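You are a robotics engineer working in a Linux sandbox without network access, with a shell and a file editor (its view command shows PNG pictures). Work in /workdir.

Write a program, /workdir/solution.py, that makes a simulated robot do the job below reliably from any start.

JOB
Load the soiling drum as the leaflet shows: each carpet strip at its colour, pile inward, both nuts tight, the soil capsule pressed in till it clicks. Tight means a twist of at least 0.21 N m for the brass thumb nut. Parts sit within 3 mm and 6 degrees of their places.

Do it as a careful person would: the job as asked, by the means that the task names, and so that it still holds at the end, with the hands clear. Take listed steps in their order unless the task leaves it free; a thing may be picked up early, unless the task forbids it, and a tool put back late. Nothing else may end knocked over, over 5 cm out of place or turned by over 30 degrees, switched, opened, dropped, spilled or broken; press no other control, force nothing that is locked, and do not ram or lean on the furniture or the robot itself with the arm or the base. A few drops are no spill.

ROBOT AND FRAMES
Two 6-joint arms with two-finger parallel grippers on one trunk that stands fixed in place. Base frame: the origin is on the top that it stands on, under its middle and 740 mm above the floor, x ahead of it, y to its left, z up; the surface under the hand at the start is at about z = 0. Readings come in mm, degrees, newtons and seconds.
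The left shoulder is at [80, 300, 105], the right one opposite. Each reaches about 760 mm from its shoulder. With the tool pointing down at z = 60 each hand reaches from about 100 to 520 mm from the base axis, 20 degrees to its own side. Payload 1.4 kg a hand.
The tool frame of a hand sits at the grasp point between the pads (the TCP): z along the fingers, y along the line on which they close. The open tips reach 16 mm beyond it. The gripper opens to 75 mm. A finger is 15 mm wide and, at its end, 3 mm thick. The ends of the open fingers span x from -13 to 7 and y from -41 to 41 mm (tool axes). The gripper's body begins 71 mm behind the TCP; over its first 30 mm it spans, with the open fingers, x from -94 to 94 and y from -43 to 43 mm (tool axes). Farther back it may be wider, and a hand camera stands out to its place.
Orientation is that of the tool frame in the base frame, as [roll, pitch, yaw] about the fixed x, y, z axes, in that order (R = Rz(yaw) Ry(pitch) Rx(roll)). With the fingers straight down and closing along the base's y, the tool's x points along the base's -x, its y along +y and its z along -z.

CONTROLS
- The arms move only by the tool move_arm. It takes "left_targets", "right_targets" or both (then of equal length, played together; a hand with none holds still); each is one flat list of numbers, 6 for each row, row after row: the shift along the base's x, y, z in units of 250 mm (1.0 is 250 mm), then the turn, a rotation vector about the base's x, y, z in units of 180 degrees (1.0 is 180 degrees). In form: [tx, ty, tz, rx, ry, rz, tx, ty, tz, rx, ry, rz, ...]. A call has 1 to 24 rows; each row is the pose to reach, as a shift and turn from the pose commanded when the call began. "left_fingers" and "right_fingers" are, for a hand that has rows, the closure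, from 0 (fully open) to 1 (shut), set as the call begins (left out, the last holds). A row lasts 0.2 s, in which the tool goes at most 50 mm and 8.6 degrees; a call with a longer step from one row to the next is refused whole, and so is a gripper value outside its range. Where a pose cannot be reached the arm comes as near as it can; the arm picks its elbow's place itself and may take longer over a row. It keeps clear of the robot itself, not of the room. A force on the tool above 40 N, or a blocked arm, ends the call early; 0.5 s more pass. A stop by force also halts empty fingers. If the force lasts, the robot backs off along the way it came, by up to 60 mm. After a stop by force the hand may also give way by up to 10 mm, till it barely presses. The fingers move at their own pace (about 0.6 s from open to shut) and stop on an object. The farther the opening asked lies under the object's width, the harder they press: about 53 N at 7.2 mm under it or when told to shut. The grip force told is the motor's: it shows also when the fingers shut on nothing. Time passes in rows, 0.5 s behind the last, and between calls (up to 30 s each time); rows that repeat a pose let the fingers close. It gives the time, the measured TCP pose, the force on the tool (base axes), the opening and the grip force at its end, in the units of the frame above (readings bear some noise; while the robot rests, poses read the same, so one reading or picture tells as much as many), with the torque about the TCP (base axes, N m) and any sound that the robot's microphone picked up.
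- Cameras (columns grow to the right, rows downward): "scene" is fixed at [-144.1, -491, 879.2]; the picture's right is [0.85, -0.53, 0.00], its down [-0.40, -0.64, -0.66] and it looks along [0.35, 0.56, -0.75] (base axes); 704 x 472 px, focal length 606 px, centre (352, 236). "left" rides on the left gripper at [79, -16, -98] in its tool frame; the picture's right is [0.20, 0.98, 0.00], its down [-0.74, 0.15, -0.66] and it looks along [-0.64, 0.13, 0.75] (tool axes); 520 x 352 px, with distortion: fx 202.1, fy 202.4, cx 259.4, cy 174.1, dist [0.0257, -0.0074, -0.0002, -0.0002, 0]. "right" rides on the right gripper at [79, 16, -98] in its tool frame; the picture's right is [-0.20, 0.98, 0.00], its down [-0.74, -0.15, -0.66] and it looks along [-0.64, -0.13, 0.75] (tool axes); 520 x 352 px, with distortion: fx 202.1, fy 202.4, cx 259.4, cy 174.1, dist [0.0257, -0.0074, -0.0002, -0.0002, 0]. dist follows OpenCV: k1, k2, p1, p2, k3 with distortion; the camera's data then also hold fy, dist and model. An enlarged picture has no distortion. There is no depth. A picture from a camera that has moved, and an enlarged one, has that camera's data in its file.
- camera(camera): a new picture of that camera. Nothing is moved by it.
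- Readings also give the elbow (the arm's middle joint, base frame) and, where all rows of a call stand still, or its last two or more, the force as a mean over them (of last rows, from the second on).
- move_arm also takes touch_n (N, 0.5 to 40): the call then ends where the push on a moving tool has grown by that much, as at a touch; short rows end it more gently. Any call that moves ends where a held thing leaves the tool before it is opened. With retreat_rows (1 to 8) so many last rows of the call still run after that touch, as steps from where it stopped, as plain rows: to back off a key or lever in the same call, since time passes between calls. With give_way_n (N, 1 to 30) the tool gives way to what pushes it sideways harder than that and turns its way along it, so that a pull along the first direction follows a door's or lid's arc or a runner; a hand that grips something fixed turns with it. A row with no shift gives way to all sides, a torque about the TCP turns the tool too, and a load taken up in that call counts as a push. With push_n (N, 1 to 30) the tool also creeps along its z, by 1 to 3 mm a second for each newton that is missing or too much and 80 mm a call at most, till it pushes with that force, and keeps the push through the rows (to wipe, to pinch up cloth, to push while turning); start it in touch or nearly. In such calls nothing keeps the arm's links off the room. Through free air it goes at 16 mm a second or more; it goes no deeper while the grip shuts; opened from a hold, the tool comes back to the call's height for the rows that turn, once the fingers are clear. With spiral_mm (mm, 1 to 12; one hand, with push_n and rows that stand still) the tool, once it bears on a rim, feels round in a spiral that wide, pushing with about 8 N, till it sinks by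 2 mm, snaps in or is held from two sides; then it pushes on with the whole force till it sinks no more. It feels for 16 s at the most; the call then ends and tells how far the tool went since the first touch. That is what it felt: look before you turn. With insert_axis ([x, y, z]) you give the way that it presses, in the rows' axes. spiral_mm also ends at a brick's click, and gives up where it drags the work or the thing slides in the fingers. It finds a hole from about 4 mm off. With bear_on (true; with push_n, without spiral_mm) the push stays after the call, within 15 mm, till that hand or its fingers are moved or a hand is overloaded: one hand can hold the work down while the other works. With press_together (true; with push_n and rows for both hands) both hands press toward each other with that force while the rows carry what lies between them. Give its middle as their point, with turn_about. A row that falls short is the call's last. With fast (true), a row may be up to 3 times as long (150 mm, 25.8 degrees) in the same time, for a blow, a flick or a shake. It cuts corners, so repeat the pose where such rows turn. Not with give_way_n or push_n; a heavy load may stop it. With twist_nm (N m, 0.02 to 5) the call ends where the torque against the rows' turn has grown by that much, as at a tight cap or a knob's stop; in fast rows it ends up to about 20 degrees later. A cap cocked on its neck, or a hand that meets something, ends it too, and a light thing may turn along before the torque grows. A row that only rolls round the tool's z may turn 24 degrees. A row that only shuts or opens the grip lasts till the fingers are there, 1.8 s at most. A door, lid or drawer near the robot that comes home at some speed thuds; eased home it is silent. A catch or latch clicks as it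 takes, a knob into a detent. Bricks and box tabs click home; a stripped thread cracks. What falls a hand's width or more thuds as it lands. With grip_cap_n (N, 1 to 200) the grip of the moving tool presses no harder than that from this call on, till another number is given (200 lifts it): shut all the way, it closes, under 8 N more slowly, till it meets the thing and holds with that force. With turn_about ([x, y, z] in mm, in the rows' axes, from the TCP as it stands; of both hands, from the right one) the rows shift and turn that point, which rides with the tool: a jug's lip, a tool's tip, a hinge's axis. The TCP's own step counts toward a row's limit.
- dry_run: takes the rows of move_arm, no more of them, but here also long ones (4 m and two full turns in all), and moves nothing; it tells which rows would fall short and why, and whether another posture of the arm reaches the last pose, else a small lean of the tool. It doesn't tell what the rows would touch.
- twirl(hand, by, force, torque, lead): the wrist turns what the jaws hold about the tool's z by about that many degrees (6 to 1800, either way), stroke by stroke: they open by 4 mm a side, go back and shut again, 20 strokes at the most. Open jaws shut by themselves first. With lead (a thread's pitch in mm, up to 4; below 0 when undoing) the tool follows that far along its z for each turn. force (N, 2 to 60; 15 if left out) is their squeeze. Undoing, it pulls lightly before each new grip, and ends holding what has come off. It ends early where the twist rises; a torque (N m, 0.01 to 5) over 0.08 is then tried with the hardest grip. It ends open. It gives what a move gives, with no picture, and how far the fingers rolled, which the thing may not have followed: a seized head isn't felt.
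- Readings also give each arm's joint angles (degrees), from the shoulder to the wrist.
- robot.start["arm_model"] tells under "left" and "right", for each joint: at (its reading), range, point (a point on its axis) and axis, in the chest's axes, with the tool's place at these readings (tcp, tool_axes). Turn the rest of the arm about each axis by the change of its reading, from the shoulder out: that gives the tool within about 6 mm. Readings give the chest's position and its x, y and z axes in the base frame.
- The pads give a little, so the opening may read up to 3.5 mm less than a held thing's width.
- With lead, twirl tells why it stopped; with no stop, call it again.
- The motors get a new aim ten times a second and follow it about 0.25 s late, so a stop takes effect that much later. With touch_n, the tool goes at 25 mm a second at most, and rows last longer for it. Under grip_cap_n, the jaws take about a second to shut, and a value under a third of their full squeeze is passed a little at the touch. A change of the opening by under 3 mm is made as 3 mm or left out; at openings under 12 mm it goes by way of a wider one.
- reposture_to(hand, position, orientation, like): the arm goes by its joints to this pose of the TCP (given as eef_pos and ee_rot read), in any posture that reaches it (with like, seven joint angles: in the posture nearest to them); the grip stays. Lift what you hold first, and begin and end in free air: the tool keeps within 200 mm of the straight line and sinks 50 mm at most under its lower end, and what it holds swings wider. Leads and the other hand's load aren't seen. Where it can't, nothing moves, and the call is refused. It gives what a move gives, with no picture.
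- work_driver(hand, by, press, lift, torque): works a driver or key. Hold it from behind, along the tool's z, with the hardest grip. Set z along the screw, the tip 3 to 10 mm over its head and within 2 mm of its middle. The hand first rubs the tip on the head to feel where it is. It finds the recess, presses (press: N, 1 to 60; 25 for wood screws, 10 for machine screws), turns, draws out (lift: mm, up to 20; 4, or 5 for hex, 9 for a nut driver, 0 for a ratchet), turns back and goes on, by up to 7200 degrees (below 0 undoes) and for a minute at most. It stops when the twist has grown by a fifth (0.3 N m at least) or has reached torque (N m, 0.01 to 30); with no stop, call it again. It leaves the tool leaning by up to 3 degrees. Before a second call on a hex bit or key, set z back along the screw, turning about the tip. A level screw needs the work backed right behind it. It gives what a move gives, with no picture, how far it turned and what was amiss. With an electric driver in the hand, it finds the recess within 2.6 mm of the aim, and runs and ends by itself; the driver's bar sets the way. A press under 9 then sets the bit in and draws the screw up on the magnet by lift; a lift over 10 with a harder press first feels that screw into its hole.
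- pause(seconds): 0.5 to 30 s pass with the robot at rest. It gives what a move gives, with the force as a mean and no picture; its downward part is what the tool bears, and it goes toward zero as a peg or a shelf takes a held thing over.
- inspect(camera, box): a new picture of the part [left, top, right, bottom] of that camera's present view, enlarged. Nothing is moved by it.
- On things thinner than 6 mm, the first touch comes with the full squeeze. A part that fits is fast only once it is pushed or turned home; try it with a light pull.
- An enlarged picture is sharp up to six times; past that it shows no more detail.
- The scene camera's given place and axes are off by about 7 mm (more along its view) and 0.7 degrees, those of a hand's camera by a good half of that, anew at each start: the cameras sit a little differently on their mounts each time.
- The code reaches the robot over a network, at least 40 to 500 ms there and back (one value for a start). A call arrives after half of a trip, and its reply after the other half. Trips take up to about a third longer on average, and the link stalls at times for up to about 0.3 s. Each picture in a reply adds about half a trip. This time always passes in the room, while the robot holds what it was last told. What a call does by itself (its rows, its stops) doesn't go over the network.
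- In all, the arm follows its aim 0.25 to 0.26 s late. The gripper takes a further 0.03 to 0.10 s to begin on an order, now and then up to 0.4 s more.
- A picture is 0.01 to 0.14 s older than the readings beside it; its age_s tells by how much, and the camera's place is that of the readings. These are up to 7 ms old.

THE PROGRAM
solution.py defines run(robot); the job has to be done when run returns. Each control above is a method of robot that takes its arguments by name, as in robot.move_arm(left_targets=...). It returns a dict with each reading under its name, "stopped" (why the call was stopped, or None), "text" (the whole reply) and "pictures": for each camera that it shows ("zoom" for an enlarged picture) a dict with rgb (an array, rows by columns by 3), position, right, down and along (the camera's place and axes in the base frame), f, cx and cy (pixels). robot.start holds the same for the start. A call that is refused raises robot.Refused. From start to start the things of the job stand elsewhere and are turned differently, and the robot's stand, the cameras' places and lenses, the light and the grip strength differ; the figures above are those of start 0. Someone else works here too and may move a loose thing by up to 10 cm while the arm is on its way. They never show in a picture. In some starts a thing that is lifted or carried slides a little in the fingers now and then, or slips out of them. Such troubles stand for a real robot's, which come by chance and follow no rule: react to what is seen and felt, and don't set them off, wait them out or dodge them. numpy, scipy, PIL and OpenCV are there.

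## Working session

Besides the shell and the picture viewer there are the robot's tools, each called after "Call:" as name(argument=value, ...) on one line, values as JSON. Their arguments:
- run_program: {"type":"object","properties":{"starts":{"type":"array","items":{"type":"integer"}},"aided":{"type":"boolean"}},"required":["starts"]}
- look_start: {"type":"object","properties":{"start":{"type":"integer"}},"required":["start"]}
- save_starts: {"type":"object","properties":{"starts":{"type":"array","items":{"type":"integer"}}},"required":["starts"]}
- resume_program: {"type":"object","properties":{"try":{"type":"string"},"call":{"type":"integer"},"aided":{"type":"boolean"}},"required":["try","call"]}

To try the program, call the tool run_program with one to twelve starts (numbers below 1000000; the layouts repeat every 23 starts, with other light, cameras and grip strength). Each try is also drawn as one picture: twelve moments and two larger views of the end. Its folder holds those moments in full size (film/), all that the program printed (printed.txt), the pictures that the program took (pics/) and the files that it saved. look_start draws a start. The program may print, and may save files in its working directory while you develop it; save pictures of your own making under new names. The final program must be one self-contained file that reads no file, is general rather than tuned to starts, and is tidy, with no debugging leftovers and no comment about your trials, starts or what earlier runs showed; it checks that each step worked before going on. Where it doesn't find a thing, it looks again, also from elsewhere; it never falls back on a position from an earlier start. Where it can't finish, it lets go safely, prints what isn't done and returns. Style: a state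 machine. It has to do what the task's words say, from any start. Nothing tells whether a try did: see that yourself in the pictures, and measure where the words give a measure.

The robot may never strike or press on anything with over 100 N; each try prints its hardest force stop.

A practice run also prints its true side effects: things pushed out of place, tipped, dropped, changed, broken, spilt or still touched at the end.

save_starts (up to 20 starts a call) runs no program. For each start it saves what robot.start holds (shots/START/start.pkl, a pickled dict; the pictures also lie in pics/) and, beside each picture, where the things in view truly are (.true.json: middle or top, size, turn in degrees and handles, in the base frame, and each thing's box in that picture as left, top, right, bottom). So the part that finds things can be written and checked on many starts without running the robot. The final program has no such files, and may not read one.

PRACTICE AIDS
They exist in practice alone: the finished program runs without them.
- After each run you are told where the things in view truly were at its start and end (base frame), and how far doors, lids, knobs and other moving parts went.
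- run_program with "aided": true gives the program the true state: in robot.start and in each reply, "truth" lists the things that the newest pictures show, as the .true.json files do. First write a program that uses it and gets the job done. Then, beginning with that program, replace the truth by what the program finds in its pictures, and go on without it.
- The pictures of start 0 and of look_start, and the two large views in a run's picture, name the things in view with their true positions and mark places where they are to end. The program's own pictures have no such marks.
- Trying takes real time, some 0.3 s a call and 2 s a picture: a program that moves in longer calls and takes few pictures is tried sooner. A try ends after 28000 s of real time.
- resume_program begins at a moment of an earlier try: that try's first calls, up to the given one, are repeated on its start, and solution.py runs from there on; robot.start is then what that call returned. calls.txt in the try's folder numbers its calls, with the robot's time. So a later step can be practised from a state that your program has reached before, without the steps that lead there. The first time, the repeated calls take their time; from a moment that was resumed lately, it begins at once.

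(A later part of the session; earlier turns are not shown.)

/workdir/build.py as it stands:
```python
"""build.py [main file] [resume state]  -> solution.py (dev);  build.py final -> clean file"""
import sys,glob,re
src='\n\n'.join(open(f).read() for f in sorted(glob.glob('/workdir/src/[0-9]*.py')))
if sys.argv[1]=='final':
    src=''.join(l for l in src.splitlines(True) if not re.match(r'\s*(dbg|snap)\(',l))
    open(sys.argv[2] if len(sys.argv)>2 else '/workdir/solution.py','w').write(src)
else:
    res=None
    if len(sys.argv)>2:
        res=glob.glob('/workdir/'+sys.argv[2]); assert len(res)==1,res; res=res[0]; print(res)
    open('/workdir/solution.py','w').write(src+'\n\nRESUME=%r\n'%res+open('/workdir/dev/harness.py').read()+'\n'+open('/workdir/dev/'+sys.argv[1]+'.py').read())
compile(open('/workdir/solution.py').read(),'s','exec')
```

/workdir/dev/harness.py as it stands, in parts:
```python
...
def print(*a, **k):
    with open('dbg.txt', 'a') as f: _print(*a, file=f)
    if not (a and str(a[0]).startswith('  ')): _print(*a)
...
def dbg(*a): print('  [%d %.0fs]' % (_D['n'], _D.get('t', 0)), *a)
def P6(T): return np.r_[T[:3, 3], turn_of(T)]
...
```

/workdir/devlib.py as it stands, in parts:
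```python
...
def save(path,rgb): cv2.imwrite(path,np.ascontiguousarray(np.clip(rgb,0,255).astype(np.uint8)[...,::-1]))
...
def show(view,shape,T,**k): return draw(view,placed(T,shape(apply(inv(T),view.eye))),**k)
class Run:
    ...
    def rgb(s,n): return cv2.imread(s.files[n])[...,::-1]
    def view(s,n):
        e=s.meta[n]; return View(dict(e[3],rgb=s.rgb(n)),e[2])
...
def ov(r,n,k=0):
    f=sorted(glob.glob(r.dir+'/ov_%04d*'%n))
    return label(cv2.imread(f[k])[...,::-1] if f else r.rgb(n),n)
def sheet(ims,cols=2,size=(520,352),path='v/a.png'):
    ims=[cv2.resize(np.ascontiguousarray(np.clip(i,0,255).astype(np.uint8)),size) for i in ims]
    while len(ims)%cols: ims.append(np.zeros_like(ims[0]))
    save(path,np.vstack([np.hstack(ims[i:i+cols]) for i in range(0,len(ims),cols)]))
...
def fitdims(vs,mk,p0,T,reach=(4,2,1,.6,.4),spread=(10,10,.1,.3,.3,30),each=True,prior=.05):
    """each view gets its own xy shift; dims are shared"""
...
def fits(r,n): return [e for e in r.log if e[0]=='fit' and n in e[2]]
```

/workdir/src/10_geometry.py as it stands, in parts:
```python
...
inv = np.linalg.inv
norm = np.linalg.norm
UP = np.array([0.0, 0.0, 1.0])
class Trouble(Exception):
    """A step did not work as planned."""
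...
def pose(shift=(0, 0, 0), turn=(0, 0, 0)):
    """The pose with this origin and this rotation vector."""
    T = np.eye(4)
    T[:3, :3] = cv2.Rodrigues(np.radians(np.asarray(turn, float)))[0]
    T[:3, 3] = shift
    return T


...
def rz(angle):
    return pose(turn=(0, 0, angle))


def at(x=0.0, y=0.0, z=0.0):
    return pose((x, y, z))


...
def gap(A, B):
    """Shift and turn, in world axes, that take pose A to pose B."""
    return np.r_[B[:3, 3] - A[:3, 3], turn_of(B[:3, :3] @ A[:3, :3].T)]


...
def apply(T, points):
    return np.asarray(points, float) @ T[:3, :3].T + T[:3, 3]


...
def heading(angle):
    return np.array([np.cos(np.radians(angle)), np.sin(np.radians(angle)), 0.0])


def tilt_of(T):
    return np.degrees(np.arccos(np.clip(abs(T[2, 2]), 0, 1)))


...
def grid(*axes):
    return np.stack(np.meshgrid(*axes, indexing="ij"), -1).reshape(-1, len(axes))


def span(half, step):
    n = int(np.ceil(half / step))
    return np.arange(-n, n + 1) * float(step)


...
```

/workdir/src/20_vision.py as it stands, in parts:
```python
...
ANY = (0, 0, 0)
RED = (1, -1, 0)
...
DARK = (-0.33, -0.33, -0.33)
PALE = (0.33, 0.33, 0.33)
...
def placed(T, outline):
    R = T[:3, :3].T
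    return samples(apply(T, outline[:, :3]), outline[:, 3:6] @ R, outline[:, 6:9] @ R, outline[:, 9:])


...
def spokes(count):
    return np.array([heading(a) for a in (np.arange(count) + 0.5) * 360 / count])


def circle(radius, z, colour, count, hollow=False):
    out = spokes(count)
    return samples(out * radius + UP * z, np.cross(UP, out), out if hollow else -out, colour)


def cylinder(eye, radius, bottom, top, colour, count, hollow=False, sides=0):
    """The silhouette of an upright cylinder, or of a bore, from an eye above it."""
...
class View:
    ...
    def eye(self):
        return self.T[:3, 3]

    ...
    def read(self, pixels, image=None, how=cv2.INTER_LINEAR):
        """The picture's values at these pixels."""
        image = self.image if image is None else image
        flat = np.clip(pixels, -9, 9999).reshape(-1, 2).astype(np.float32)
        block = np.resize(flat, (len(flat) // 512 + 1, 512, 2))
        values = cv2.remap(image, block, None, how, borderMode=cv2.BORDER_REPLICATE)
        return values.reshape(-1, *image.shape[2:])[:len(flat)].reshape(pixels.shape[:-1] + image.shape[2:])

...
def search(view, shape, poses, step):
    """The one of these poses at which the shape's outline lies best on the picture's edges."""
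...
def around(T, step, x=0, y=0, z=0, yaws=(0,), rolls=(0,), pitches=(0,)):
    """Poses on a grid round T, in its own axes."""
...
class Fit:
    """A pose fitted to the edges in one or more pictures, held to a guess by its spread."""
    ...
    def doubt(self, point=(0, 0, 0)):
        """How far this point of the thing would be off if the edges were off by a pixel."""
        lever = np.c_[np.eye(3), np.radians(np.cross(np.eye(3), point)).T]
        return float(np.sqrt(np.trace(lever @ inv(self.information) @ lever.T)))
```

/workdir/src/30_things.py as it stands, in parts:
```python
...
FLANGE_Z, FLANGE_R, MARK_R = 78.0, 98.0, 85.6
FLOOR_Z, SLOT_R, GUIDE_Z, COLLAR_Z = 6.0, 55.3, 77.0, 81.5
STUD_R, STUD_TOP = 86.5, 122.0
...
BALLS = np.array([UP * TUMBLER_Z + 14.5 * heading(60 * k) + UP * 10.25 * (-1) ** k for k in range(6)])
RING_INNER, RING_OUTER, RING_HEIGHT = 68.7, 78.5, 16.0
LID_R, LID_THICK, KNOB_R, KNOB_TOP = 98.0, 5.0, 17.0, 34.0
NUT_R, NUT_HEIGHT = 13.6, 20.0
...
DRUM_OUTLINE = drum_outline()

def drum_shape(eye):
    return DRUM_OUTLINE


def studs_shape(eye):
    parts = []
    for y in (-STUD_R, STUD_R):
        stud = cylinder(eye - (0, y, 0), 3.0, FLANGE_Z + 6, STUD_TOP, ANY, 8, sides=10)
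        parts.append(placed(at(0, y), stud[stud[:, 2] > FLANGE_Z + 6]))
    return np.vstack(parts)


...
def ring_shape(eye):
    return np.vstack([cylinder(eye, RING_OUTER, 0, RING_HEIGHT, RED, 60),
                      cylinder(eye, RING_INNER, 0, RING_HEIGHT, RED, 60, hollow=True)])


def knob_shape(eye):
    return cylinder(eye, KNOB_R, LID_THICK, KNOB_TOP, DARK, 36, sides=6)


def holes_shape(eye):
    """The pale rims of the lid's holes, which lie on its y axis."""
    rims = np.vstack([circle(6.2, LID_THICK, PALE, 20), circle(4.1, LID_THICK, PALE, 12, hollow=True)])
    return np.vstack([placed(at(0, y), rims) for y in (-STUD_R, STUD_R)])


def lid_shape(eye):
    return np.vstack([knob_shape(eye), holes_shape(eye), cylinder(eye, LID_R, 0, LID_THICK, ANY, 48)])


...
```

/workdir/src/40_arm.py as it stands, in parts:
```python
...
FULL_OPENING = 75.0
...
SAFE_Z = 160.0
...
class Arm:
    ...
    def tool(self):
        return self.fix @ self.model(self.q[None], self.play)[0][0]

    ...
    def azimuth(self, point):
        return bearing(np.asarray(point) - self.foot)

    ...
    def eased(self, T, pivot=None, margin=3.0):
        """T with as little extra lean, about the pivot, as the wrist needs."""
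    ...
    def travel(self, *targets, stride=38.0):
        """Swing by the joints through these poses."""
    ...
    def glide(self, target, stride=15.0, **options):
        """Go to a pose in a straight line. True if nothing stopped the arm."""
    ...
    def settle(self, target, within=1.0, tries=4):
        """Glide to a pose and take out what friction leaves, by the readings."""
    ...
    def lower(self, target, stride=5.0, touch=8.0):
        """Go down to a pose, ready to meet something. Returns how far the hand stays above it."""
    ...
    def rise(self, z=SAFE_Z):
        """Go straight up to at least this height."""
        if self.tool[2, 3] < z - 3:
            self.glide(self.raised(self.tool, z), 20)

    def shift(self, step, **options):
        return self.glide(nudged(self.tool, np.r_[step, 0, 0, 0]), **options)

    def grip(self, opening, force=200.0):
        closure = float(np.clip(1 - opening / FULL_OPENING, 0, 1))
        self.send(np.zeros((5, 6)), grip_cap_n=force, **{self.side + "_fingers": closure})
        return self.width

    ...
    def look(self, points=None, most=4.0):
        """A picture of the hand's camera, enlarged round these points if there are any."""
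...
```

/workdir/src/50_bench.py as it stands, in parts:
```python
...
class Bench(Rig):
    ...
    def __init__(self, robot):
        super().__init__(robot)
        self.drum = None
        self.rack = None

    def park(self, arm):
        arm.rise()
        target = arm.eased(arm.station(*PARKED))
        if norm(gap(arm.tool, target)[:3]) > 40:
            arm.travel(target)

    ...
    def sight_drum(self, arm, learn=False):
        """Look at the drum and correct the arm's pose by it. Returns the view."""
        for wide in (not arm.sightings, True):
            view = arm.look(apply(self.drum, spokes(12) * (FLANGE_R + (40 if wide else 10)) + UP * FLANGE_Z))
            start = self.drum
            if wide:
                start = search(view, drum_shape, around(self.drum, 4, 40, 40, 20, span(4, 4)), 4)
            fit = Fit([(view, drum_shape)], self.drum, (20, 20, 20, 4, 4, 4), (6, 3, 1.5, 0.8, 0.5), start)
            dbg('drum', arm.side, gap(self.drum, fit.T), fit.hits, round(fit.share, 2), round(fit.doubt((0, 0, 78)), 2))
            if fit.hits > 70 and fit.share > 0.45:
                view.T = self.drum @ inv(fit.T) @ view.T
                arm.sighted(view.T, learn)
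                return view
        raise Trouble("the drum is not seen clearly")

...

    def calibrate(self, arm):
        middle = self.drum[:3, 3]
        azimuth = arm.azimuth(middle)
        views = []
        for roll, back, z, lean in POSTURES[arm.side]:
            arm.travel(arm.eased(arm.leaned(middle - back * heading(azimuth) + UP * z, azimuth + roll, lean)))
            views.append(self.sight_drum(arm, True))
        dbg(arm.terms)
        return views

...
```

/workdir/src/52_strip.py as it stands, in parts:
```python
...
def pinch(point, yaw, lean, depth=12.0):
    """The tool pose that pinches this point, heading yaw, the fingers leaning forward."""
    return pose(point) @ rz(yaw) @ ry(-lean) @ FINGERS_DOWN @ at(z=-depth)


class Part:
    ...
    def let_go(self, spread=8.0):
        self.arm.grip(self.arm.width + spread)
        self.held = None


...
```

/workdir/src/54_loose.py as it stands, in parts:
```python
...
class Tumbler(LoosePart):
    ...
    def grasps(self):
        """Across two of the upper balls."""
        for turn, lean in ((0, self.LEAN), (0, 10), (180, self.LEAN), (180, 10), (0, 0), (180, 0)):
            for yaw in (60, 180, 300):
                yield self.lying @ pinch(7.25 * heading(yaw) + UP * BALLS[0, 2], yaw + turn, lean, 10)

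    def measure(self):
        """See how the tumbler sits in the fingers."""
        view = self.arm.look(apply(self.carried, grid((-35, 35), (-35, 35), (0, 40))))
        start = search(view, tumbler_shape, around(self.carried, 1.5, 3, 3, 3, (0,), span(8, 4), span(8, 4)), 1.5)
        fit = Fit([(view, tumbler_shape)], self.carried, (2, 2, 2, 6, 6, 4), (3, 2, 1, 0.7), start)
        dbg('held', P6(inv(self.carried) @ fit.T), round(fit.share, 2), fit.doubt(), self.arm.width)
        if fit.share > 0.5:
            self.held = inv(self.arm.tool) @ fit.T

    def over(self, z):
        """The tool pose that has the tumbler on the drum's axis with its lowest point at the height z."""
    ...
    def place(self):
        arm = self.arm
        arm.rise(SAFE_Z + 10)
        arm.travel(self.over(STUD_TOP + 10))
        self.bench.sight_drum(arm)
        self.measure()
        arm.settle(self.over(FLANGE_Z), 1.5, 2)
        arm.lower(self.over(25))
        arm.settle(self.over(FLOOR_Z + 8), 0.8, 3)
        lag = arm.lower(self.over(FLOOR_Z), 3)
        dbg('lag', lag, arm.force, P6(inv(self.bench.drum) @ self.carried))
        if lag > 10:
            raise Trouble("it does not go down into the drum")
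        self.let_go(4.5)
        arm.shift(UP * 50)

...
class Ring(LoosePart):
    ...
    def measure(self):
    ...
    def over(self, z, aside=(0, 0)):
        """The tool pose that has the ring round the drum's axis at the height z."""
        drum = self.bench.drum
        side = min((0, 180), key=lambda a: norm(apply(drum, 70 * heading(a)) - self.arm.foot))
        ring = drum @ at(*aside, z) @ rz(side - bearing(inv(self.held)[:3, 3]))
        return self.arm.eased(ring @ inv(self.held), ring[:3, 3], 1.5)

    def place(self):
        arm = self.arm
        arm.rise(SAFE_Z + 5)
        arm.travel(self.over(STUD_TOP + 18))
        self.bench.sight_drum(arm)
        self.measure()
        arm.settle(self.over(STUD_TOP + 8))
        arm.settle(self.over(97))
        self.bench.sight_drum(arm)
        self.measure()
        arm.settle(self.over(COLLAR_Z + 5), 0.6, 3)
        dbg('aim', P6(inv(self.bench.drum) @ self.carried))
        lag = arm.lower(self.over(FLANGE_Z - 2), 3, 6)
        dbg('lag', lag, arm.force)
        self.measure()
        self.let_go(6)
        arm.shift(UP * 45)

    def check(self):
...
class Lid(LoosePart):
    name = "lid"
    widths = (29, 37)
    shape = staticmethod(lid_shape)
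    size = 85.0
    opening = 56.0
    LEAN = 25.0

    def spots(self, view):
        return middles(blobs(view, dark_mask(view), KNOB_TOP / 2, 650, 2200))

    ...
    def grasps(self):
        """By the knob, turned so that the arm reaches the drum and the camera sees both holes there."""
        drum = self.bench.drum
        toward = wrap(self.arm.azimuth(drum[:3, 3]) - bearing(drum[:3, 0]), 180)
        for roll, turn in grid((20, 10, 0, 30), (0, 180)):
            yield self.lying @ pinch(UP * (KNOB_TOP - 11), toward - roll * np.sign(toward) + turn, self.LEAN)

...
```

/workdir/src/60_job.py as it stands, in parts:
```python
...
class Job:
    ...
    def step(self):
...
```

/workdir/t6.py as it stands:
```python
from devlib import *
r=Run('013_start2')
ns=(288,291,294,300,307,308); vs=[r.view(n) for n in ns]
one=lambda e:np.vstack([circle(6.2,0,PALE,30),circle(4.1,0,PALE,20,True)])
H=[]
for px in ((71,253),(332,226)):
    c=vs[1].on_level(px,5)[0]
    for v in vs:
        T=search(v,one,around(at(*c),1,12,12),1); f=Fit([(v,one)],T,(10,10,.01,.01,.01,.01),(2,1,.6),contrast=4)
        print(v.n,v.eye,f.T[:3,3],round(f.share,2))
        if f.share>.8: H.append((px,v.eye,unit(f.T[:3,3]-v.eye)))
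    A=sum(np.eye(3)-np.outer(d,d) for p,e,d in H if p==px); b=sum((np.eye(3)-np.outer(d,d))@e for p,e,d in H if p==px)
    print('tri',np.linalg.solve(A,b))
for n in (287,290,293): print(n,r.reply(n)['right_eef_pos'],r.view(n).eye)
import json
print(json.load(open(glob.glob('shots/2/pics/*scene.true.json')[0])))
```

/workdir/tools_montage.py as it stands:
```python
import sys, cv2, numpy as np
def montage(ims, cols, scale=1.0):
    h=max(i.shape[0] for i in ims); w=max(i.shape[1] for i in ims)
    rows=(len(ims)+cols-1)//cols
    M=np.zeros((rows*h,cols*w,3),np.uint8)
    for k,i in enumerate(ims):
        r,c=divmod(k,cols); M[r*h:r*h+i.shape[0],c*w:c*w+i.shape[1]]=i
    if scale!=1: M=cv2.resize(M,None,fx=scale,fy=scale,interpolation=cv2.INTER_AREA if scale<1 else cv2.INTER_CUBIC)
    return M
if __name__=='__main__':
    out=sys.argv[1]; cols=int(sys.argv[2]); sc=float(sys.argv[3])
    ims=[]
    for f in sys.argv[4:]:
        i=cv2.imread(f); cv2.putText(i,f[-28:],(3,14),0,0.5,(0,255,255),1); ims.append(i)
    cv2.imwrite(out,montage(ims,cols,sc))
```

```bash
cd /workdir && sed -i 's/    def view(s,n):/    def view(s,n):\n        v=s._view(n); v.n=n; return v\n    def _view(s,n):/' devlib.py && python3 t6.py | sed 's/{.name.: .[a-z]* carpet[^}]*}, //g' | cut -c1-1500
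```

```text
288 [ 108.09 -229.31  253.66] [ 358.85 -254.48    5.  ] 1.0
291 [ 141.58 -276.71  252.46] [ 359.24 -255.79    5.  ] 1.0
294 [  58.37 -214.94  255.35] [ 347.15 -266.87    5.  ] 0.0
300 [  73.65 -240.3   230.11] [ 358.5  -254.95    5.  ] 1.0
307 [ 220.13 -224.57  253.12] [ 358.01 -255.32    5.  ] 1.0
308 [ 220.13 -224.57  253.12] [ 347.15 -266.87    5.  ] 0.0
tri [ 358.4  -255.13    5.27]
288 [ 108.09 -229.31  253.66] [359.52 -78.29   5.  ] 1.0
291 [ 141.58 -276.71  252.46] [359.88 -80.75   5.  ] 1.0
294 [  58.37 -214.94  255.35] [359.32 -78.16   5.  ] 1.0
300 [  73.65 -240.3   230.11] [347.9  -71.59   5.  ] 0.36
307 [ 220.13 -224.57  253.12] [359.76 -79.09   5.  ] 1.0
308 [ 220.13 -224.57  253.12] [359.74 -79.09   5.  ] 1.0
tri [361.41 -77.71   2.84]
287 [197.5, -159.8, 194.3] [ 108.09 -229.31  253.66]
290 [255.0, -272.9, 189.9] [ 141.58 -276.71  252.46]
293 [95.7, -113.4, 196.5] [  58.37 -214.94  255.35]
{'time_s': 0.0, 'things': [{'name': 'studded tumbler', 'centre': [121.0, -130.0, 19.0], 'size': [57.0, 57.0, 52.0], 'yaw': -123.0, 'tilt': 0, 'foot_top_z': [-7.0, 45.0], 'box': [348, 389, 378, 419]}, {'name': 'orange seal ring', 'centre': [265.0, 565.0, 8.0], 'size': [158.0, 156.0, 16.0], 'yaw': -104.0, 'tilt': 0, 'foot_top_z': [0.0, 16.0], 'box': [239, 79, 312, 123]}, {'name': 'clear drum lid', 'centre': [367.0, -151.0, 17.0], 'size': [195.0, 196.0, 34.0], 'yaw': -89.0, 'tilt': 0, 'foot_top_z': [0.0, 34.0], 'box': [439, 297, 557, 403]}, {'name': 'brass thumb nut', 'centre': [157.0, 48.0, 10.0], 'size': [28.0, 28.0, 20.0], 'yaw': -60.0, 'tilt': 0, 'foot_top_z': [0.0, 20.0], 'box': [325, 295, 342, 313]}, {'name': 'brass thumb nut', 'centre': [207.0, -136.0, 10.0], 'size': [28.0, 28.0, 20.0], 'yaw': -109.0, 'tilt': 0, 'foot_top_z': [0.0, 20.0], 'box': [402, 374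, 420, 394]}, {'name': 'soil capsule', 'centre': [240.0, 440.0, 34.0], 'size': [27.0, 27.0, 60.0], 'yaw': -90.0, 'tilt': 0, 'foot_top_z': [4.0, 64.0], 'box': [278, 113, 292, 129]}, {'name': 'notebook', 'centre': [575.0, -370.0, 7.0], 'size': [155.0, 210.0, 13.0], 'yaw': -86.0, 'tilt': 0, 'foot_top_z': [0.0, 13.0], 'box': [606, 354, 704, 472]}, {'name': 'soiling drum', 'centre': [295.0, 110.0, 61.0], 'size': [196.0, 196.0, 122.0], 'yaw': -90.0, 'tilt': 0, 'foot_top_z': [0.0, 122.0], 'box': [332, 175, 444, 296]}, {'name': 'leaflet', 'centre': [585.0, 111.0, 133.0], 'size': [420.0, 193.0, 265.0], 'yaw': -90.0, 'tilt': 0, 'fo
```

```bash
cd /workdir && cat > t6.py <<'E'
from devlib import *
r=Run('013_start2')
ns=(288,291,307); vs=[r.view(n) for n in ns]
def mk(p):
    def shape(e):
        rims=np.vstack([circle(p[2],p[1],PALE,30),circle(p[3],p[1],PALE,20,True)])
        return np.vstack([cylinder(e,p[0],p[4],34,DARK,60,sides=8)]+[placed(at(0,y),rims) for y in (-86.5,86.5)])
    return shape
ims=fitdims(vs,mk,[18,9.5,6.2,4.1,9.5],at(355,-168,0)@rz(-.3),reach=(3,2,1,.6,.4),spread=(10,10,5,.3,.3,5))
T=Fit([(vs[1],mk([18.1,9.5,6.2,4.1,9.5]))],at(355,-168,0)@rz(-.3),(10,10,5,.3,.3,5),(3,2,1,.6)).T
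im=show(vs[1],lambda e:np.vstack([circle(98,9.5,ANY,90)]),T,sc=3)
im=show(vs[1],lambda e:np.vstack([circle(98,0,ANY,90)]),T,sc=3,im=im,col=(255,0,0))
save('v/a.png',im[150:,100:1200])
E
rm -f v/a.png; python3 t6.py
```

```text
[17.96  9.18  6.15  3.78  9.86] [np.float64(1.0), np.float64(1.0), np.float64(1.0)]
    [ 354.24 -167.47    0.78   -0.39   -0.17   -0.64]
    [ 355.77 -169.9     0.17   -0.75   -0.25   -0.87]
    [ 356.09 -168.18    0.88   -0.51   -0.25   -0.84]
```

View /workdir/v/a.png

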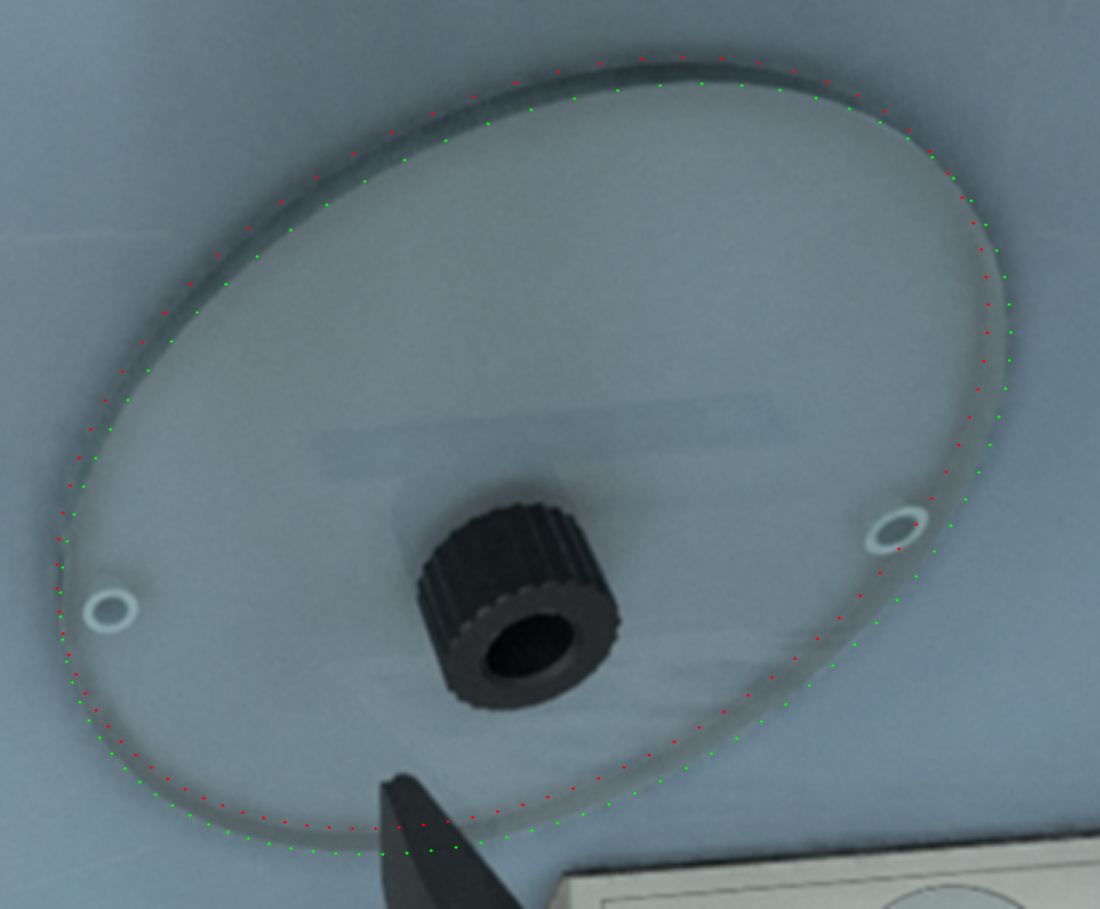

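```bash
cd /workdir && python3 - <<'E'
p='src/30_things.py'; s=open(p).read()
s=s.replace("68.7, 78.5, 16.0","69.7, 79.8, 16.0").replace("98.0, 5.0, 17.0, 34.0","98.0, 10.0, 18.0, 34.0")
s=s.replace("""    return np.vstack([cylinder(eye, RING_OUTER, 0, RING_HEIGHT, RED, 60),
                      cylinder(eye, RING_INNER, 0, RING_HEIGHT, RED, 60, hollow=True)])""","""    return np.vstack([cylinder(eye, RING_OUTER, 1, RING_HEIGHT - 1, RED, 60),
                      cylinder(eye, RING_INNER, 1, RING_HEIGHT - 1, RED, 60, hollow=True)])""")
s=s.replace("circle(6.2, LID_THICK, PALE, 20), circle(4.1, LID_THICK, PALE, 12, hollow=True)","circle(6.2, LID_THICK - 0.4, PALE, 20), circle(3.9, LID_THICK - 0.4, PALE, 12, hollow=True)")
s=s.replace("cylinder(eye, LID_R, 0, LID_THICK, ANY, 48)","circle(LID_R, LID_THICK, ANY, 48)")
s=s.replace('''def drum_shape(eye):
    return DRUM_OUTLINE
''','''def drum_shape(eye):
    return DRUM_OUTLINE


def ringed_drum_shape(eye):
    """The drum with its studs, less what the seal ring hides."""
    points = DRUM_OUTLINE[:, :3]
    shares = np.linspace(0, RING_HEIGHT, 5)[:, None, None] / (eye[2] - FLANGE_Z)
    clear = norm((points + shares * (eye - points))[..., :2], axis=-1).min(0) > RING_OUTER + 2
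    return np.vstack([DRUM_OUTLINE[clear], studs_shape(eye)])
''')
open(p,'w').write(s)
p='src/50_bench.py'; s=open(p).read()
s=s.replace("        self.rack = None\n","        self.rack = None\n        self.shape = drum_shape\n")
s=s.replace("search(view, drum_shape, around(self.drum","search(view, self.shape, around(self.drum").replace("Fit([(view, drum_shape)], self.drum, (20","Fit([(view, self.shape)], self.drum, (20")
open(p,'w').write(s)
p='src/54_loose.py'; s=open(p).read()
s=s.replace("widths = (29, 37)","widths = (30, 39)").replace("UP * (KNOB_TOP - 11)","UP * (KNOB_TOP - 12)")
s=s.replace("""        self.let_go(6)
""","""        self.let_go(6)
        self.bench.shape = ringed_drum_shape
""")
s=s.replace("""        arm.settle(self.over(FLOOR_Z + 8), 0.8, 3)
        lag = arm.lower(self.over(FLOOR_Z), 3)
        dbg('lag', lag, arm.force, P6(inv(self.bench.drum) @ self.carried))
        if lag > 10:
""","""        # The fingers would bear on the strips if the hand went any lower.
        arm.settle(self.over(FLOOR_Z + 6), 0.8, 3)
        dbg('lag', arm.force, P6(inv(self.bench.drum) @ self.carried))
        if arm.tool[2, 3] > self.over(FLOOR_Z + 16)[2, 3]:
""").replace("yaw + turn, lean, 10)","yaw + turn, lean, 11.5)")
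open(p,'w').write(s)
E
cat > dev/m4.py <<'E'
def main(job):
    job.bench.shape=ringed_drum_shape
    while job.state != "end":
        job.step()
E
python3 build.py m4 'runs/013_start2/state_0283_find*'
```

```text
/workdir/runs/013_start2/state_0283_find.pkl
```

Call:
resume_program(try="013_start2", call=283)

```text
start 2: the program ran to its end; ended at 514 s after 21 calls; force stops 0; side effects: so lid is still touched; picture: runs/014_start2/film.png
truly, at the start (base frame, mm): cream carpet strip middle [312.0, 285.0, 48.0], turned -90.0 degrees; red carpet strip middle [312.0, 375.0, 48.0], turned -90.0 degrees; cream carpet strip middle [358.0, 285.0, 48.0], turned -90.0 degrees; red carpet strip middle [358.0, 375.0, 48.0], turned -90.0 degrees; cream carpet strip middle [404.0, 285.0, 48.0], turned -90.0 degrees; red carpet strip middle [404.0, 375.0, 48.0], turned -90.0 degrees; studded tumbler middle [121.0, -130.0, 19.0], turned -123.0 degrees; orange seal ring middle [265.0, 565.0, 8.0], turned -104.0 degrees; clear drum lid middle [367.0, -151.0, 17.0], turned -89.0 degrees; brass thumb nut middle [157.0, 48.0, 10.0], turned -60.0 degrees; brass thumb nut middle [207.0, -136.0, 10.0], turned -109.0 degrees; soil capsule middle [240.0, 440.0, 34.0], turned -90.0 degrees; notebook middle [575.0, -370.0, 7.0], turned -86.0 degrees; soiling drum middle [295.0, 110.0, 61.0], turned -90.0 degrees; leaflet middle [585.0, 111.0, 133.0], turned -90.0 degrees
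truly, at the end (base frame, mm): cream carpet strip middle [269.0, 66.0, 49.0], turned 150.0 degrees; red carpet strip middle [244.0, 111.0, 49.0], turned 90.0 degrees; cream carpet strip middle [270.0, 154.0, 49.0], turned 30.0 degrees; red carpet strip middle [321.0, 66.0, 49.0], turned -150.0 degrees; cream carpet strip middle [346.0, 110.0, 49.0], turned -90.0 degrees; red carpet strip middle [320.0, 154.0, 49.0], turned -30.0 degrees; studded tumbler middle [296.0, 113.0, 25.0], turned -135.0 degrees; orange seal ring middle [296.0, 110.0, 86.0], turned 170.0 degrees; clear drum lid middle [256.0, -287.0, 187.0], turned -130.0 degrees; brass thumb nut middle [157.0, 48.0, 10.0], turned -60.0 degrees; brass thumb nut middle [207.0, -136.0, 10.0], turned -109.0 degrees; soil capsule middle [240.0, 440.0, 34.0], turned -90.0 degrees; soiling drum middle [295.0, 110.0, 61.0], turned -90.0 degrees; notebook middle [575.0, -370.0, 7.0], turned -86.0 degrees; leaflet middle [585.0, 111.0, 133.0], turned -90.0 degrees
lid, place: the drum is not seen clearly
real 67 s cpu 2 s calls 304 robot 514 s
```

```bash
cd /workdir && cat runs/014_start2/dbg.txt | cut -c1-170
```

```text
  [283 0s] == find lid
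  [288 488s] fit lid [ 354.92 -168.44    0.09   -0.31   -0.09   -1.02] [-4.35 -1.33  0.09] 134 0.84 1.0
  [288 488s] == pick lid
  [292 494s] fit lid [ 355.04 -167.52    0.38   -0.42    0.7    -0.78] [0.1  0.92 0.29] 119 0.83 1.0
  [294 496s] fit lid [ 354.73 -167.62    0.14   -0.37    0.65   -0.82] [-0.3  -0.11 -0.24] 119 0.81 1.0
  [297 501s] take lid 35.5 [ 0.41  0.56  0.16 -0.1  -0.01  0.2 ]
  [298 502s] == place lid
  [299 502s] held [ 1.81 -2.25 -2.01  1.13 -0.25  1.88] 0.45 0.4301477543201903 0.5703220669934262 35.5
  [302 508s] drum right [-0.39 -0.65 -0.77  0.66  1.27  0.22] 40 0.49 0.54
  [303 508s] drum right [ 4.3   3.7  -3.62  0.05 -0.04  0.22] 43 0.51 1.03
lid, place: the drum is not seen clearly
  [303 508s] == recover lid
  [303 508s] == stop lid
real 67 s cpu 2 s calls 304 robot 514 s
```

```bash
cd /workdir && cat > t6.py <<'E'
from devlib import *
r=Run('014_start2')
sheet([ov(r,294),ov(r,299),ov(r,302),ov(r,303)],2,(700,474))
E
rm -f v/a.png; python3 t6.py
```

```text
(no output)
```

View /workdir/v/a.png

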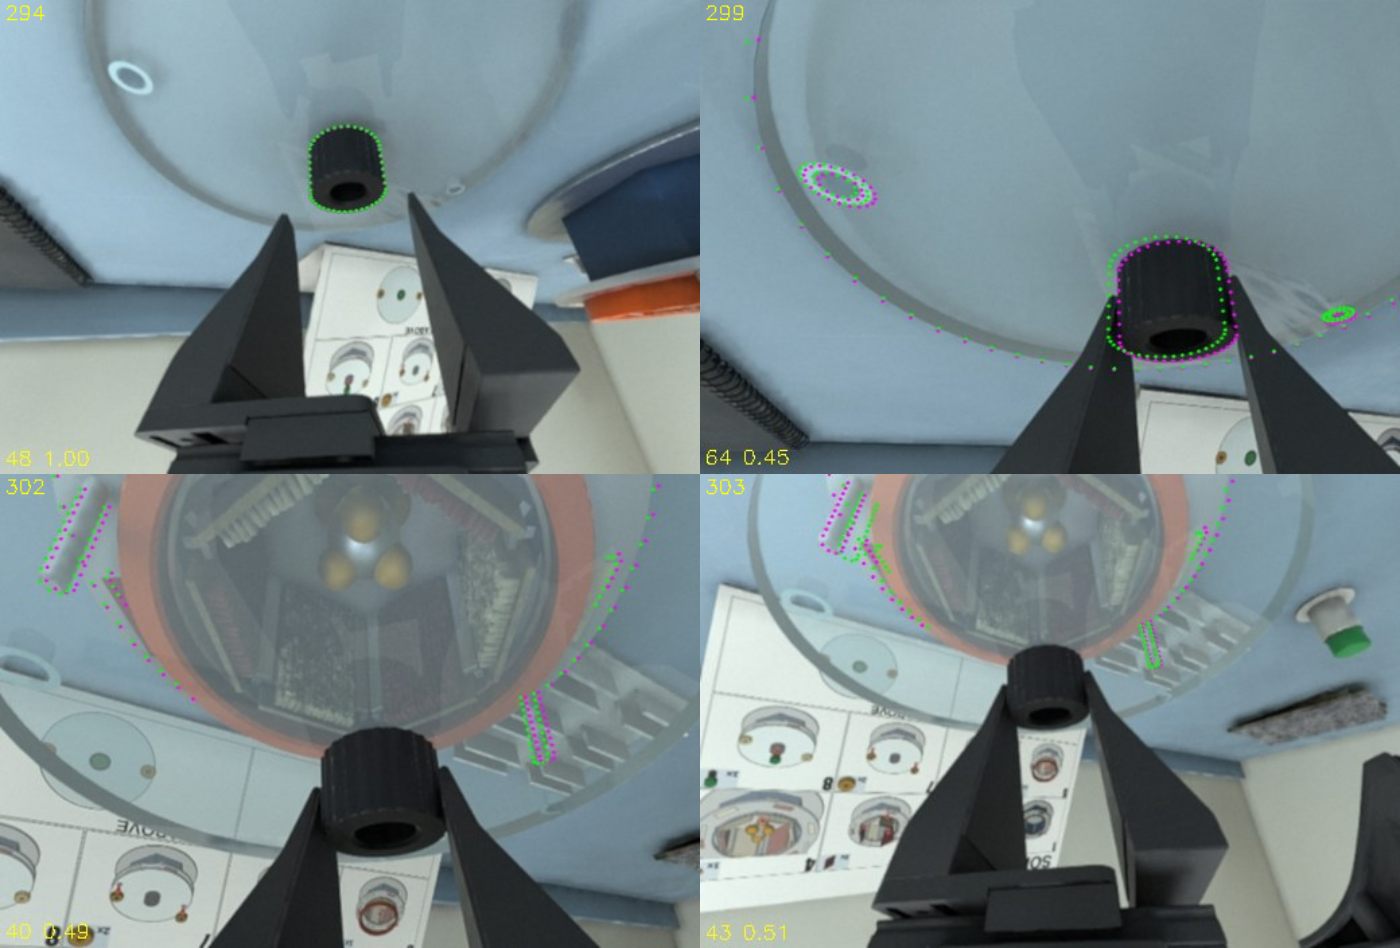

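```bash
cd /workdir && cat > t6.py <<'E'
from devlib import *
r0=Run('013_start2'); r=Run('014_start2')
D=fits(r0,283)[0][3]
v=r0.view(283)
f=Fit([(v,ringed_drum_shape)],D,(20,20,20,4,4,4),(3,1.5,.8,.5)); print(gap(D,f.T),f.hits,f.share); v.T=D@inv(f.T)@v.T
g=Fit([(v,ring_shape)],D@at(z=78),(4,4,3,3,3,.1),(5,3,1.5,.8)); R=inv(D)@g.T; print(P6(R),g.share)
ims=[show(v,ring_shape,g.T,im=show(v,ringed_drum_shape,D,col=(255,255,0)))]
R=at(R[0,3],R[1,3],78)
def shape(e): return np.vstack([ringed_drum_shape(e),placed(R,ring_shape(apply(inv(R),e)))])
for n in (302,303):
    v=r.view(n)
    for sp in ((20,20,20,4,4,4),(2,2,2,.5,.5,.5)):
        f=Fit([(v,shape)],D,sp,(3,1.5,.8,.5),contrast=4); print(n,gap(D,f.T),f.hits,f.share,f.doubt((0,86,122)),f.doubt((0,-86,122)))
    ims.append(show(v,shape,f.T))
body=lambda e:np.vstack([knob_shape(e),circle(LID_R,LID_THICK,ANY,72)])
v=r.view(299); G=fits(r,299)[0][3]
f=Fit([(v,body)],G,(1,1,2,2,2,.1),(2,1,.7),contrast=5); print(P6(inv(G)@f.T),f.share)
T=search(v,holes_shape,around(f.T,1,yaws=span(8,.5)),1.0)
f=Fit([(v,lid_shape)],G,(1,1,2,2,2,3),(1.5,1,.6),T,contrast=5); print(P6(inv(G)@f.T),f.share,f.doubt((0,86,0)),f.doubt((0,-86,0)))
ims.append(show(v,lid_shape,f.T))
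sheet(ims,2,(780,528))
E
rm -f v/a.png; python3 t6.py
```

```text
[-0.41  0.07 -0.13  0.09 -0.19  0.08] 103 0.9279279279279279
[ 1.58 -0.42 76.76  0.14  0.23  0.  ] 0.4772727272727273
302 [ 2.61 -0.36  0.36  0.25 -1.46 -0.25] 71 0.4176470588235294 0.5283596224569872 0.9162681500452193
302 [ 1.49 -1.17  0.98  0.11 -0.58  0.34] 82 0.47953216374269003 0.44633090016060883 0.6691480860163355
303 [ 3.15  0.17  0.08  0.51 -1.05  0.25] 72 0.42105263157894735 0.8062826937009238 1.1887960140229754
303 [ 1.95 -0.89  0.89  0.02  0.01  0.03] 79 0.45930232558139533 0.7122549137640297 0.8315273687349809
[ 0.02 -0.11  0.17  0.68  0.62 -0.  ] 0.5604395604395604
[-0.95 -0.65  0.48  0.86  0.47  0.9 ] 0.5214285714285715 0.8077058836358366 0.5143709868685069
```

View /workdir/v/a.png

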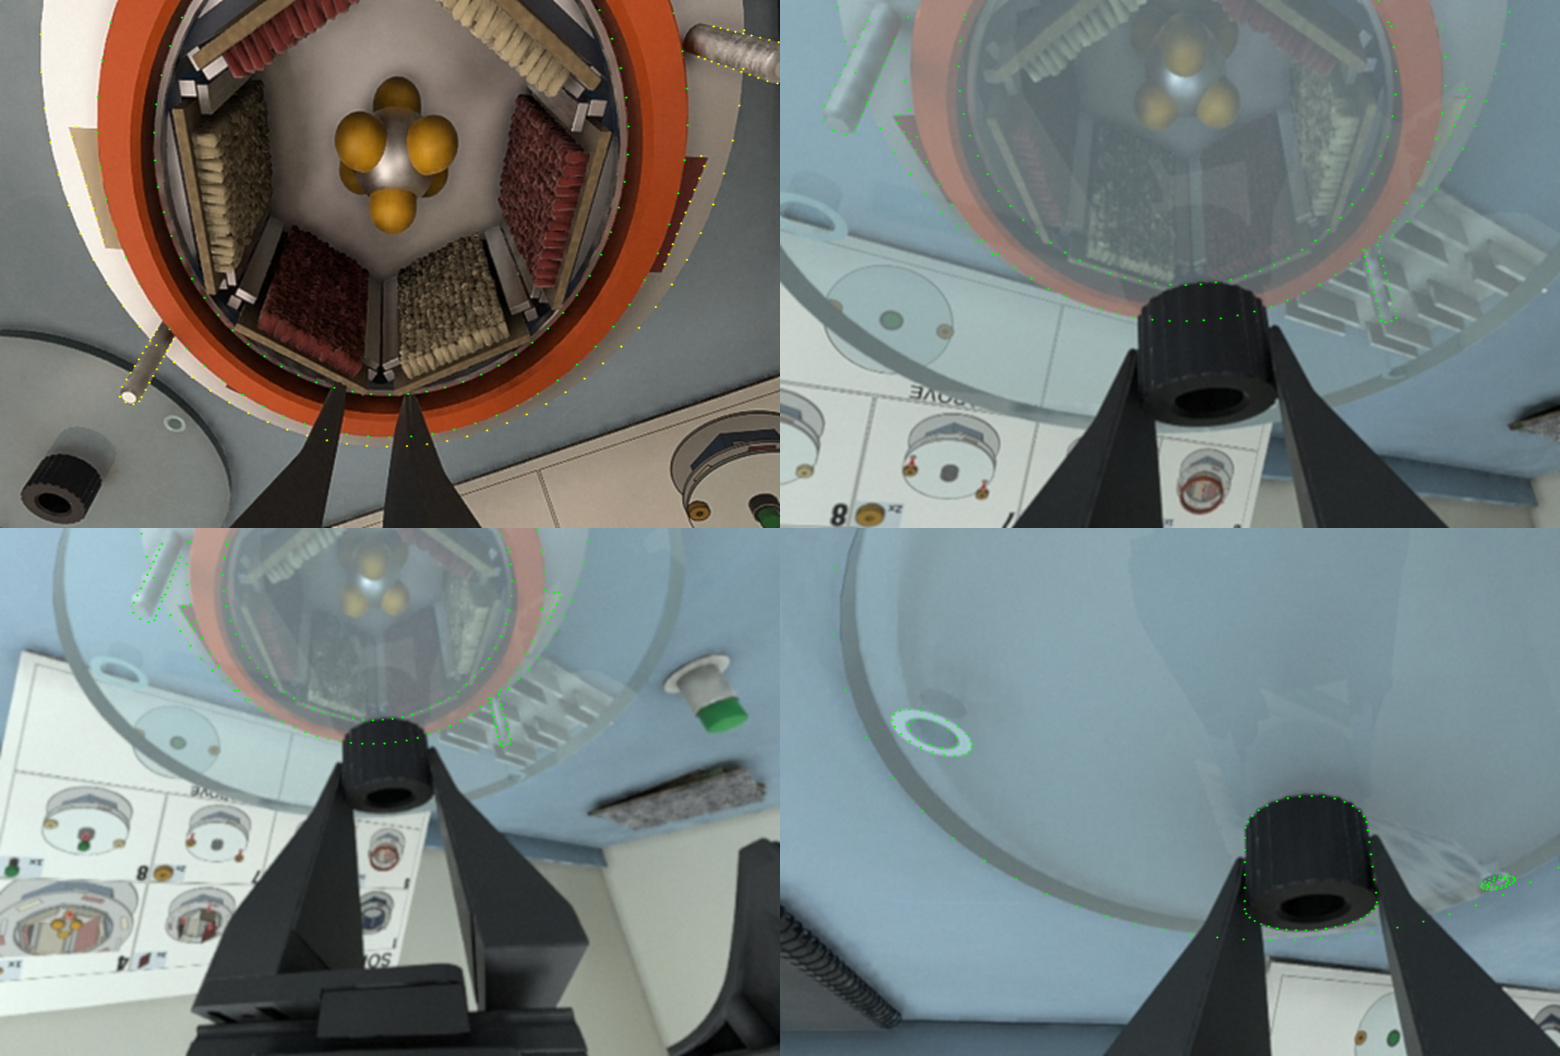

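```bash
cd /workdir && python3 - <<'E'
p='src/54_loose.py'; s=open(p).read()
a=s.index("    def measure(self):\n        arm = self.arm\n        view = arm.look(apply(self.carried, grid((-20, 20), (-105, 105)")
s=s[:a]+'''    def measure(self, eye):
        """See from the camera of the arm eye where the held lid is."""
        guess = self.carried
        view = eye.look(apply(guess, spokes(12) * (LID_R + 8) + UP * LID_THICK))
        start = search(view, lid_body_shape, around(guess, 1.5, 4, 4, 6, (0,), span(2, 2), span(2, 2)), 1.5)
        body = Fit([(view, lid_body_shape)], guess, (3, 3, 3, 3, 3, 0.1), (3, 2, 1), start, 5)
        start = search(view, holes_shape, around(body.T, 1, yaws=span(6 if eye is self.arm else 2, 0.5)), 1.0)
        fit = Fit([(view, lid_shape)], guess, (3, 3, 3, 3, 3, 1.5), (1.5, 1, 0.6), start, 5)
        dbg('held', eye.side, P6(inv(guess) @ fit.T), round(fit.share, 2), np.round([fit.doubt((0, 86, 0)), fit.doubt((0, -86, 0))], 2), self.arm.width)
        dbg('   at', P6(inv(self.bench.drum) @ fit.T))
        if fit.share < 0.35:
            raise Trouble("it is not seen in the hand")
        self.held = inv(self.arm.tool) @ fit.T

    def seat(self, lid):
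        """The lid's place nearest to this pose."""
        return max((self.bench.drum @ rz(a) for a in (0, 180)), key=lambda T: T[:3, 0] @ lid[:3, 0])

    def holes(self):
        """The mouths of the held lid's holes, measured from the tops of their studs."""
        ends = grid((0,), (-STUD_R, STUD_R), (0,))
        return apply(inv(self.seat(self.carried)) @ self.carried, ends) - ends - UP * STUD_TOP

    def over(self, z, aside=(0, 0), turn=0.0):
        drum = self.bench.drum
        lids = [drum @ at(*aside, z) @ rz(a + turn) for a in (0, 180)]
        lid = min(lids, key=lambda T: (T @ inv(self.held))[:3, 0] @ heading(self.arm.azimuth(drum[:3, 3])))
        return self.arm.eased(lid @ inv(self.held), lid[:3, 3], 1.5)

    def place(self):
        arm, eye = self.arm, self.bench.left
        self.measure(arm)
        self.bench.watch()
        arm.rise(SAFE_Z + 15)
        arm.travel(self.over(STUD_TOP + 18))
        self.measure(eye)
        arm.glide(self.over(STUD_TOP + 7))
        for _ in range(3):
            self.measure(eye)
            dbg('holes', self.holes().ravel())
            arm.settle(self.over(STUD_TOP + 4), 0.5, 2)
        self.measure(eye)
        dbg('holes', self.holes().ravel())
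        lag = arm.lower(self.over(STUD_TOP - 7), 3)
        self.measure(eye)
        dbg('lag', lag, arm.force, self.holes().ravel())
        if self.holes()[:, 2].max() > -2.5:
            raise Trouble("it does not go over the studs")
        lag = arm.lower(self.over(FLANGE_Z + RING_HEIGHT - 2), 4)
        self.measure(eye)
        dbg('lag', lag, arm.force, self.holes().ravel())
        self.let_go(14)
        arm.shift(UP * 30)

    def check(self):
        self.bench.park(self.arm)
        view = self.bench.watch()
        seat = self.bench.drum @ at(z=FLANGE_Z + RING_HEIGHT)
        fit = Fit([(view, lid_shape)], seat, (3, 3, 5, 3, 3, 1), (5, 3, 1.5, 0.8), contrast=5)
        off = inv(seat) @ fit.T
        dbg('check', P6(off), fit.share)
        return fit.share > 0.5 and norm(off[:3, 3]) < 2.5 and tilt_of(off) < 1.5
'''
open(p,'w').write(s)
p='src/30_things.py'; s=open(p).read()
s=s.replace('''def lid_shape(eye):
    return np.vstack([knob_shape(eye), holes_shape(eye), circle(LID_R, LID_THICK, ANY, 48)])''','''def lid_body_shape(eye):
    return np.vstack([knob_shape(eye), circle(LID_R, LID_THICK, ANY, 72)])


def lid_shape(eye):
    return np.vstack([lid_body_shape(eye), holes_shape(eye)])''')
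open(p,'w').write(s)
p='src/50_bench.py'; s=open(p).read()
s=s.replace('''    def calibrate(self, arm):''','''    def watch(self):
        """Look at the drum with the left hand from aside, clear of the right hand's way. Returns the view."""
        arm, middle = self.left, self.drum[:3, 3]
        yaw = arm.azimuth(middle) - 25
        target = arm.eased(pinch(middle - 110 * heading(yaw) + UP * 240, yaw, 30, 0))
        if norm(gap(arm.tool, target)[:3]) > 15:
            arm.rise()
            arm.travel(target)
            arm.grip(FULL_OPENING)
        return self.sight_drum(arm)

    def calibrate(self, arm):''')
open(p,'w').write(s)
E
python3 build.py all 'runs/014_start2/state_0298_place*'
```

```text
/workdir/runs/014_start2/state_0298_place.pkl
```

Call:
resume_program(try="014_start2", call=298)

```text
start 2: the program ran to its end; ended at 536 s after 24 calls; force stops 0; side effects: so lid is still touched; picture: runs/015_start2/film.png
truly, at the start (base frame, mm): cream carpet strip middle [312.0, 285.0, 48.0], turned -90.0 degrees; red carpet strip middle [312.0, 375.0, 48.0], turned -90.0 degrees; cream carpet strip middle [358.0, 285.0, 48.0], turned -90.0 degrees; red carpet strip middle [358.0, 375.0, 48.0], turned -90.0 degrees; cream carpet strip middle [404.0, 285.0, 48.0], turned -90.0 degrees; red carpet strip middle [404.0, 375.0, 48.0], turned -90.0 degrees; studded tumbler middle [121.0, -130.0, 19.0], turned -123.0 degrees; orange seal ring middle [265.0, 565.0, 8.0], turned -104.0 degrees; clear drum lid middle [367.0, -151.0, 17.0], turned -89.0 degrees; brass thumb nut middle [157.0, 48.0, 10.0], turned -60.0 degrees; brass thumb nut middle [207.0, -136.0, 10.0], turned -109.0 degrees; soil capsule middle [240.0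, 440.0, 34.0], turned -90.0 degrees; notebook middle [575.0, -370.0, 7.0], turned -86.0 degrees; soiling drum middle [295.0, 110.0, 61.0], turned -90.0 degrees; leaflet middle [585.0, 111.0, 133.0], turned -90.0 degrees
truly, at the end (base frame, mm): cream carpet strip middle [269.0, 66.0, 49.0], turned 150.0 degrees; red carpet strip middle [244.0, 111.0, 49.0], turned 90.0 degrees; cream carpet strip middle [270.0, 154.0, 49.0], turned 30.0 degrees; red carpet strip middle [321.0, 66.0, 49.0], turned -150.0 degrees; cream carpet strip middle [346.0, 110.0, 49.0], turned -90.0 degrees; red carpet strip middle [320.0, 154.0, 49.0], turned -30.0 degrees; studded tumbler middle [296.0, 113.0, 25.0], turned -135.0 degrees; orange seal ring middle [296.0, 110.0, 86.0], turned 170.0 degrees; clear drum lid middle [256.0, -288.0, 184.0], turned -130.0 degrees; brass thumb nut middle [157.0, 48.0, 10.0], turned -60.0 degrees; brass thumb nut middle [207.0, -136.0, 10.0], turned -109.0 degrees; soil capsule middle [240.0, 440.0, 34.0], turned -90.0 degrees; soiling drum middle [295.0, 110.0, 61.0], turned -90.0 degrees; notebook middle [575.0, -370.0, 7.0], turned -86.0 degrees; leaflet middle [585.0, 111.0, 133.0], turned -90.0 degrees
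lid, place: it does not go over the studs
real 83 s cpu 2 s calls 322 robot 535 s
```

```bash
cd /workdir && cat runs/015_start2/dbg.txt | cut -c1-170
```

```text
  [298 0s] == place lid
  [299 0s] held right [ 0.67  0.12 -1.56 -0.59  0.3  -0.37] 0.5 [0.56 0.49] 35.5
  [299 0s]    at [  61.61 -267.62    3.93   -1.73    2.73    0.94]
  [302 508s] drum left [-0.21  0.9  -1.09  0.16  0.15 -0.16] 136 0.92 0.26
  [305 513s] held left [-2.73  0.6  -1.87  0.14 -0.38 -1.15] 0.42 [0.45 0.37] 35.5
  [305 513s]    at [ -0.78  -1.66 134.63  -1.21  -0.51  -0.88]
  [307 515s] held left [ 1.3  -0.37 -0.4   0.08  0.01 -0.27] 0.44 [0.52 0.42] 35.5
  [307 515s]    at [ -0.46  -0.77 125.46  -0.25   0.17  -0.36]
  [307 515s] holes [-1.01 -0.76  3.84  0.08 -0.77  3.08]
  [310 518s] held left [-0.14 -0.2   0.81  0.04  0.   -1.71] 0.38 [0.57 0.48] 35.5
  [310 518s]    at [  0.12   0.17 127.62   0.39  -0.08  -1.62]
  [310 518s] holes [-2.33  0.21  5.03  2.57  0.14  6.21]
  [313 521s] held left [-0.17  0.05 -0.14  0.04  0.04 -1.87] 0.41 [0.52 0.43] 35.5
  [313 521s]    at [  0.47  -0.24 127.18   0.21  -0.05  -2.16]
  [313 521s] holes [-2.79 -0.17  4.87  3.73 -0.3   5.49]
  [316 523s] held left [ 0.21  0.2  -0.04  0.    0.04 -1.42] 0.38 [0.59 0.48] 35.5
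  [316 523s]    at [  1.34   0.15 123.63  -0.06  -0.17  -1.41]
  [316 523s] holes [-0.79  0.17  1.72  3.47  0.12  1.55]
   [317] stopped: stopped in row 4 (right hand): the force on the tool changed by as much as was asked; the commanded pose now lies on the row's line, as far along as the
   [317] stopped in row 4 (right hand): the force on the tool changed by as much as was asked; the commanded pose now lies on the row's line, as far along as the tool got
   [318] stopped: stopped in row 3 (right hand): the force on the tool changed by as much as was asked; the commanded pose now lies on the row's line, as far along as the
   [318] stopped in row 3 (right hand): the force on the tool changed by as much as was asked; the commanded pose now lies on the row's line, as far along as the tool got
  [319 527s] held left [ 0.37  0.11  0.99  0.24 -0.26 -1.97] 0.38 [0.5  0.41] 35.5
  [319 527s]    at [ -0.3   -0.69 119.76   0.34  -0.31  -2.11]
  [319 527s] lag 3.7566420182142224 [-0.4 -0.3 -0.1] [-3.47 -0.63 -2.77  2.88 -0.75 -1.72]
lid, place: it does not go over the studs
  [319 527s] == recover lid
  [319 527s] == stop lid
real 83 s cpu 2 s calls 322 robot 535 s
```

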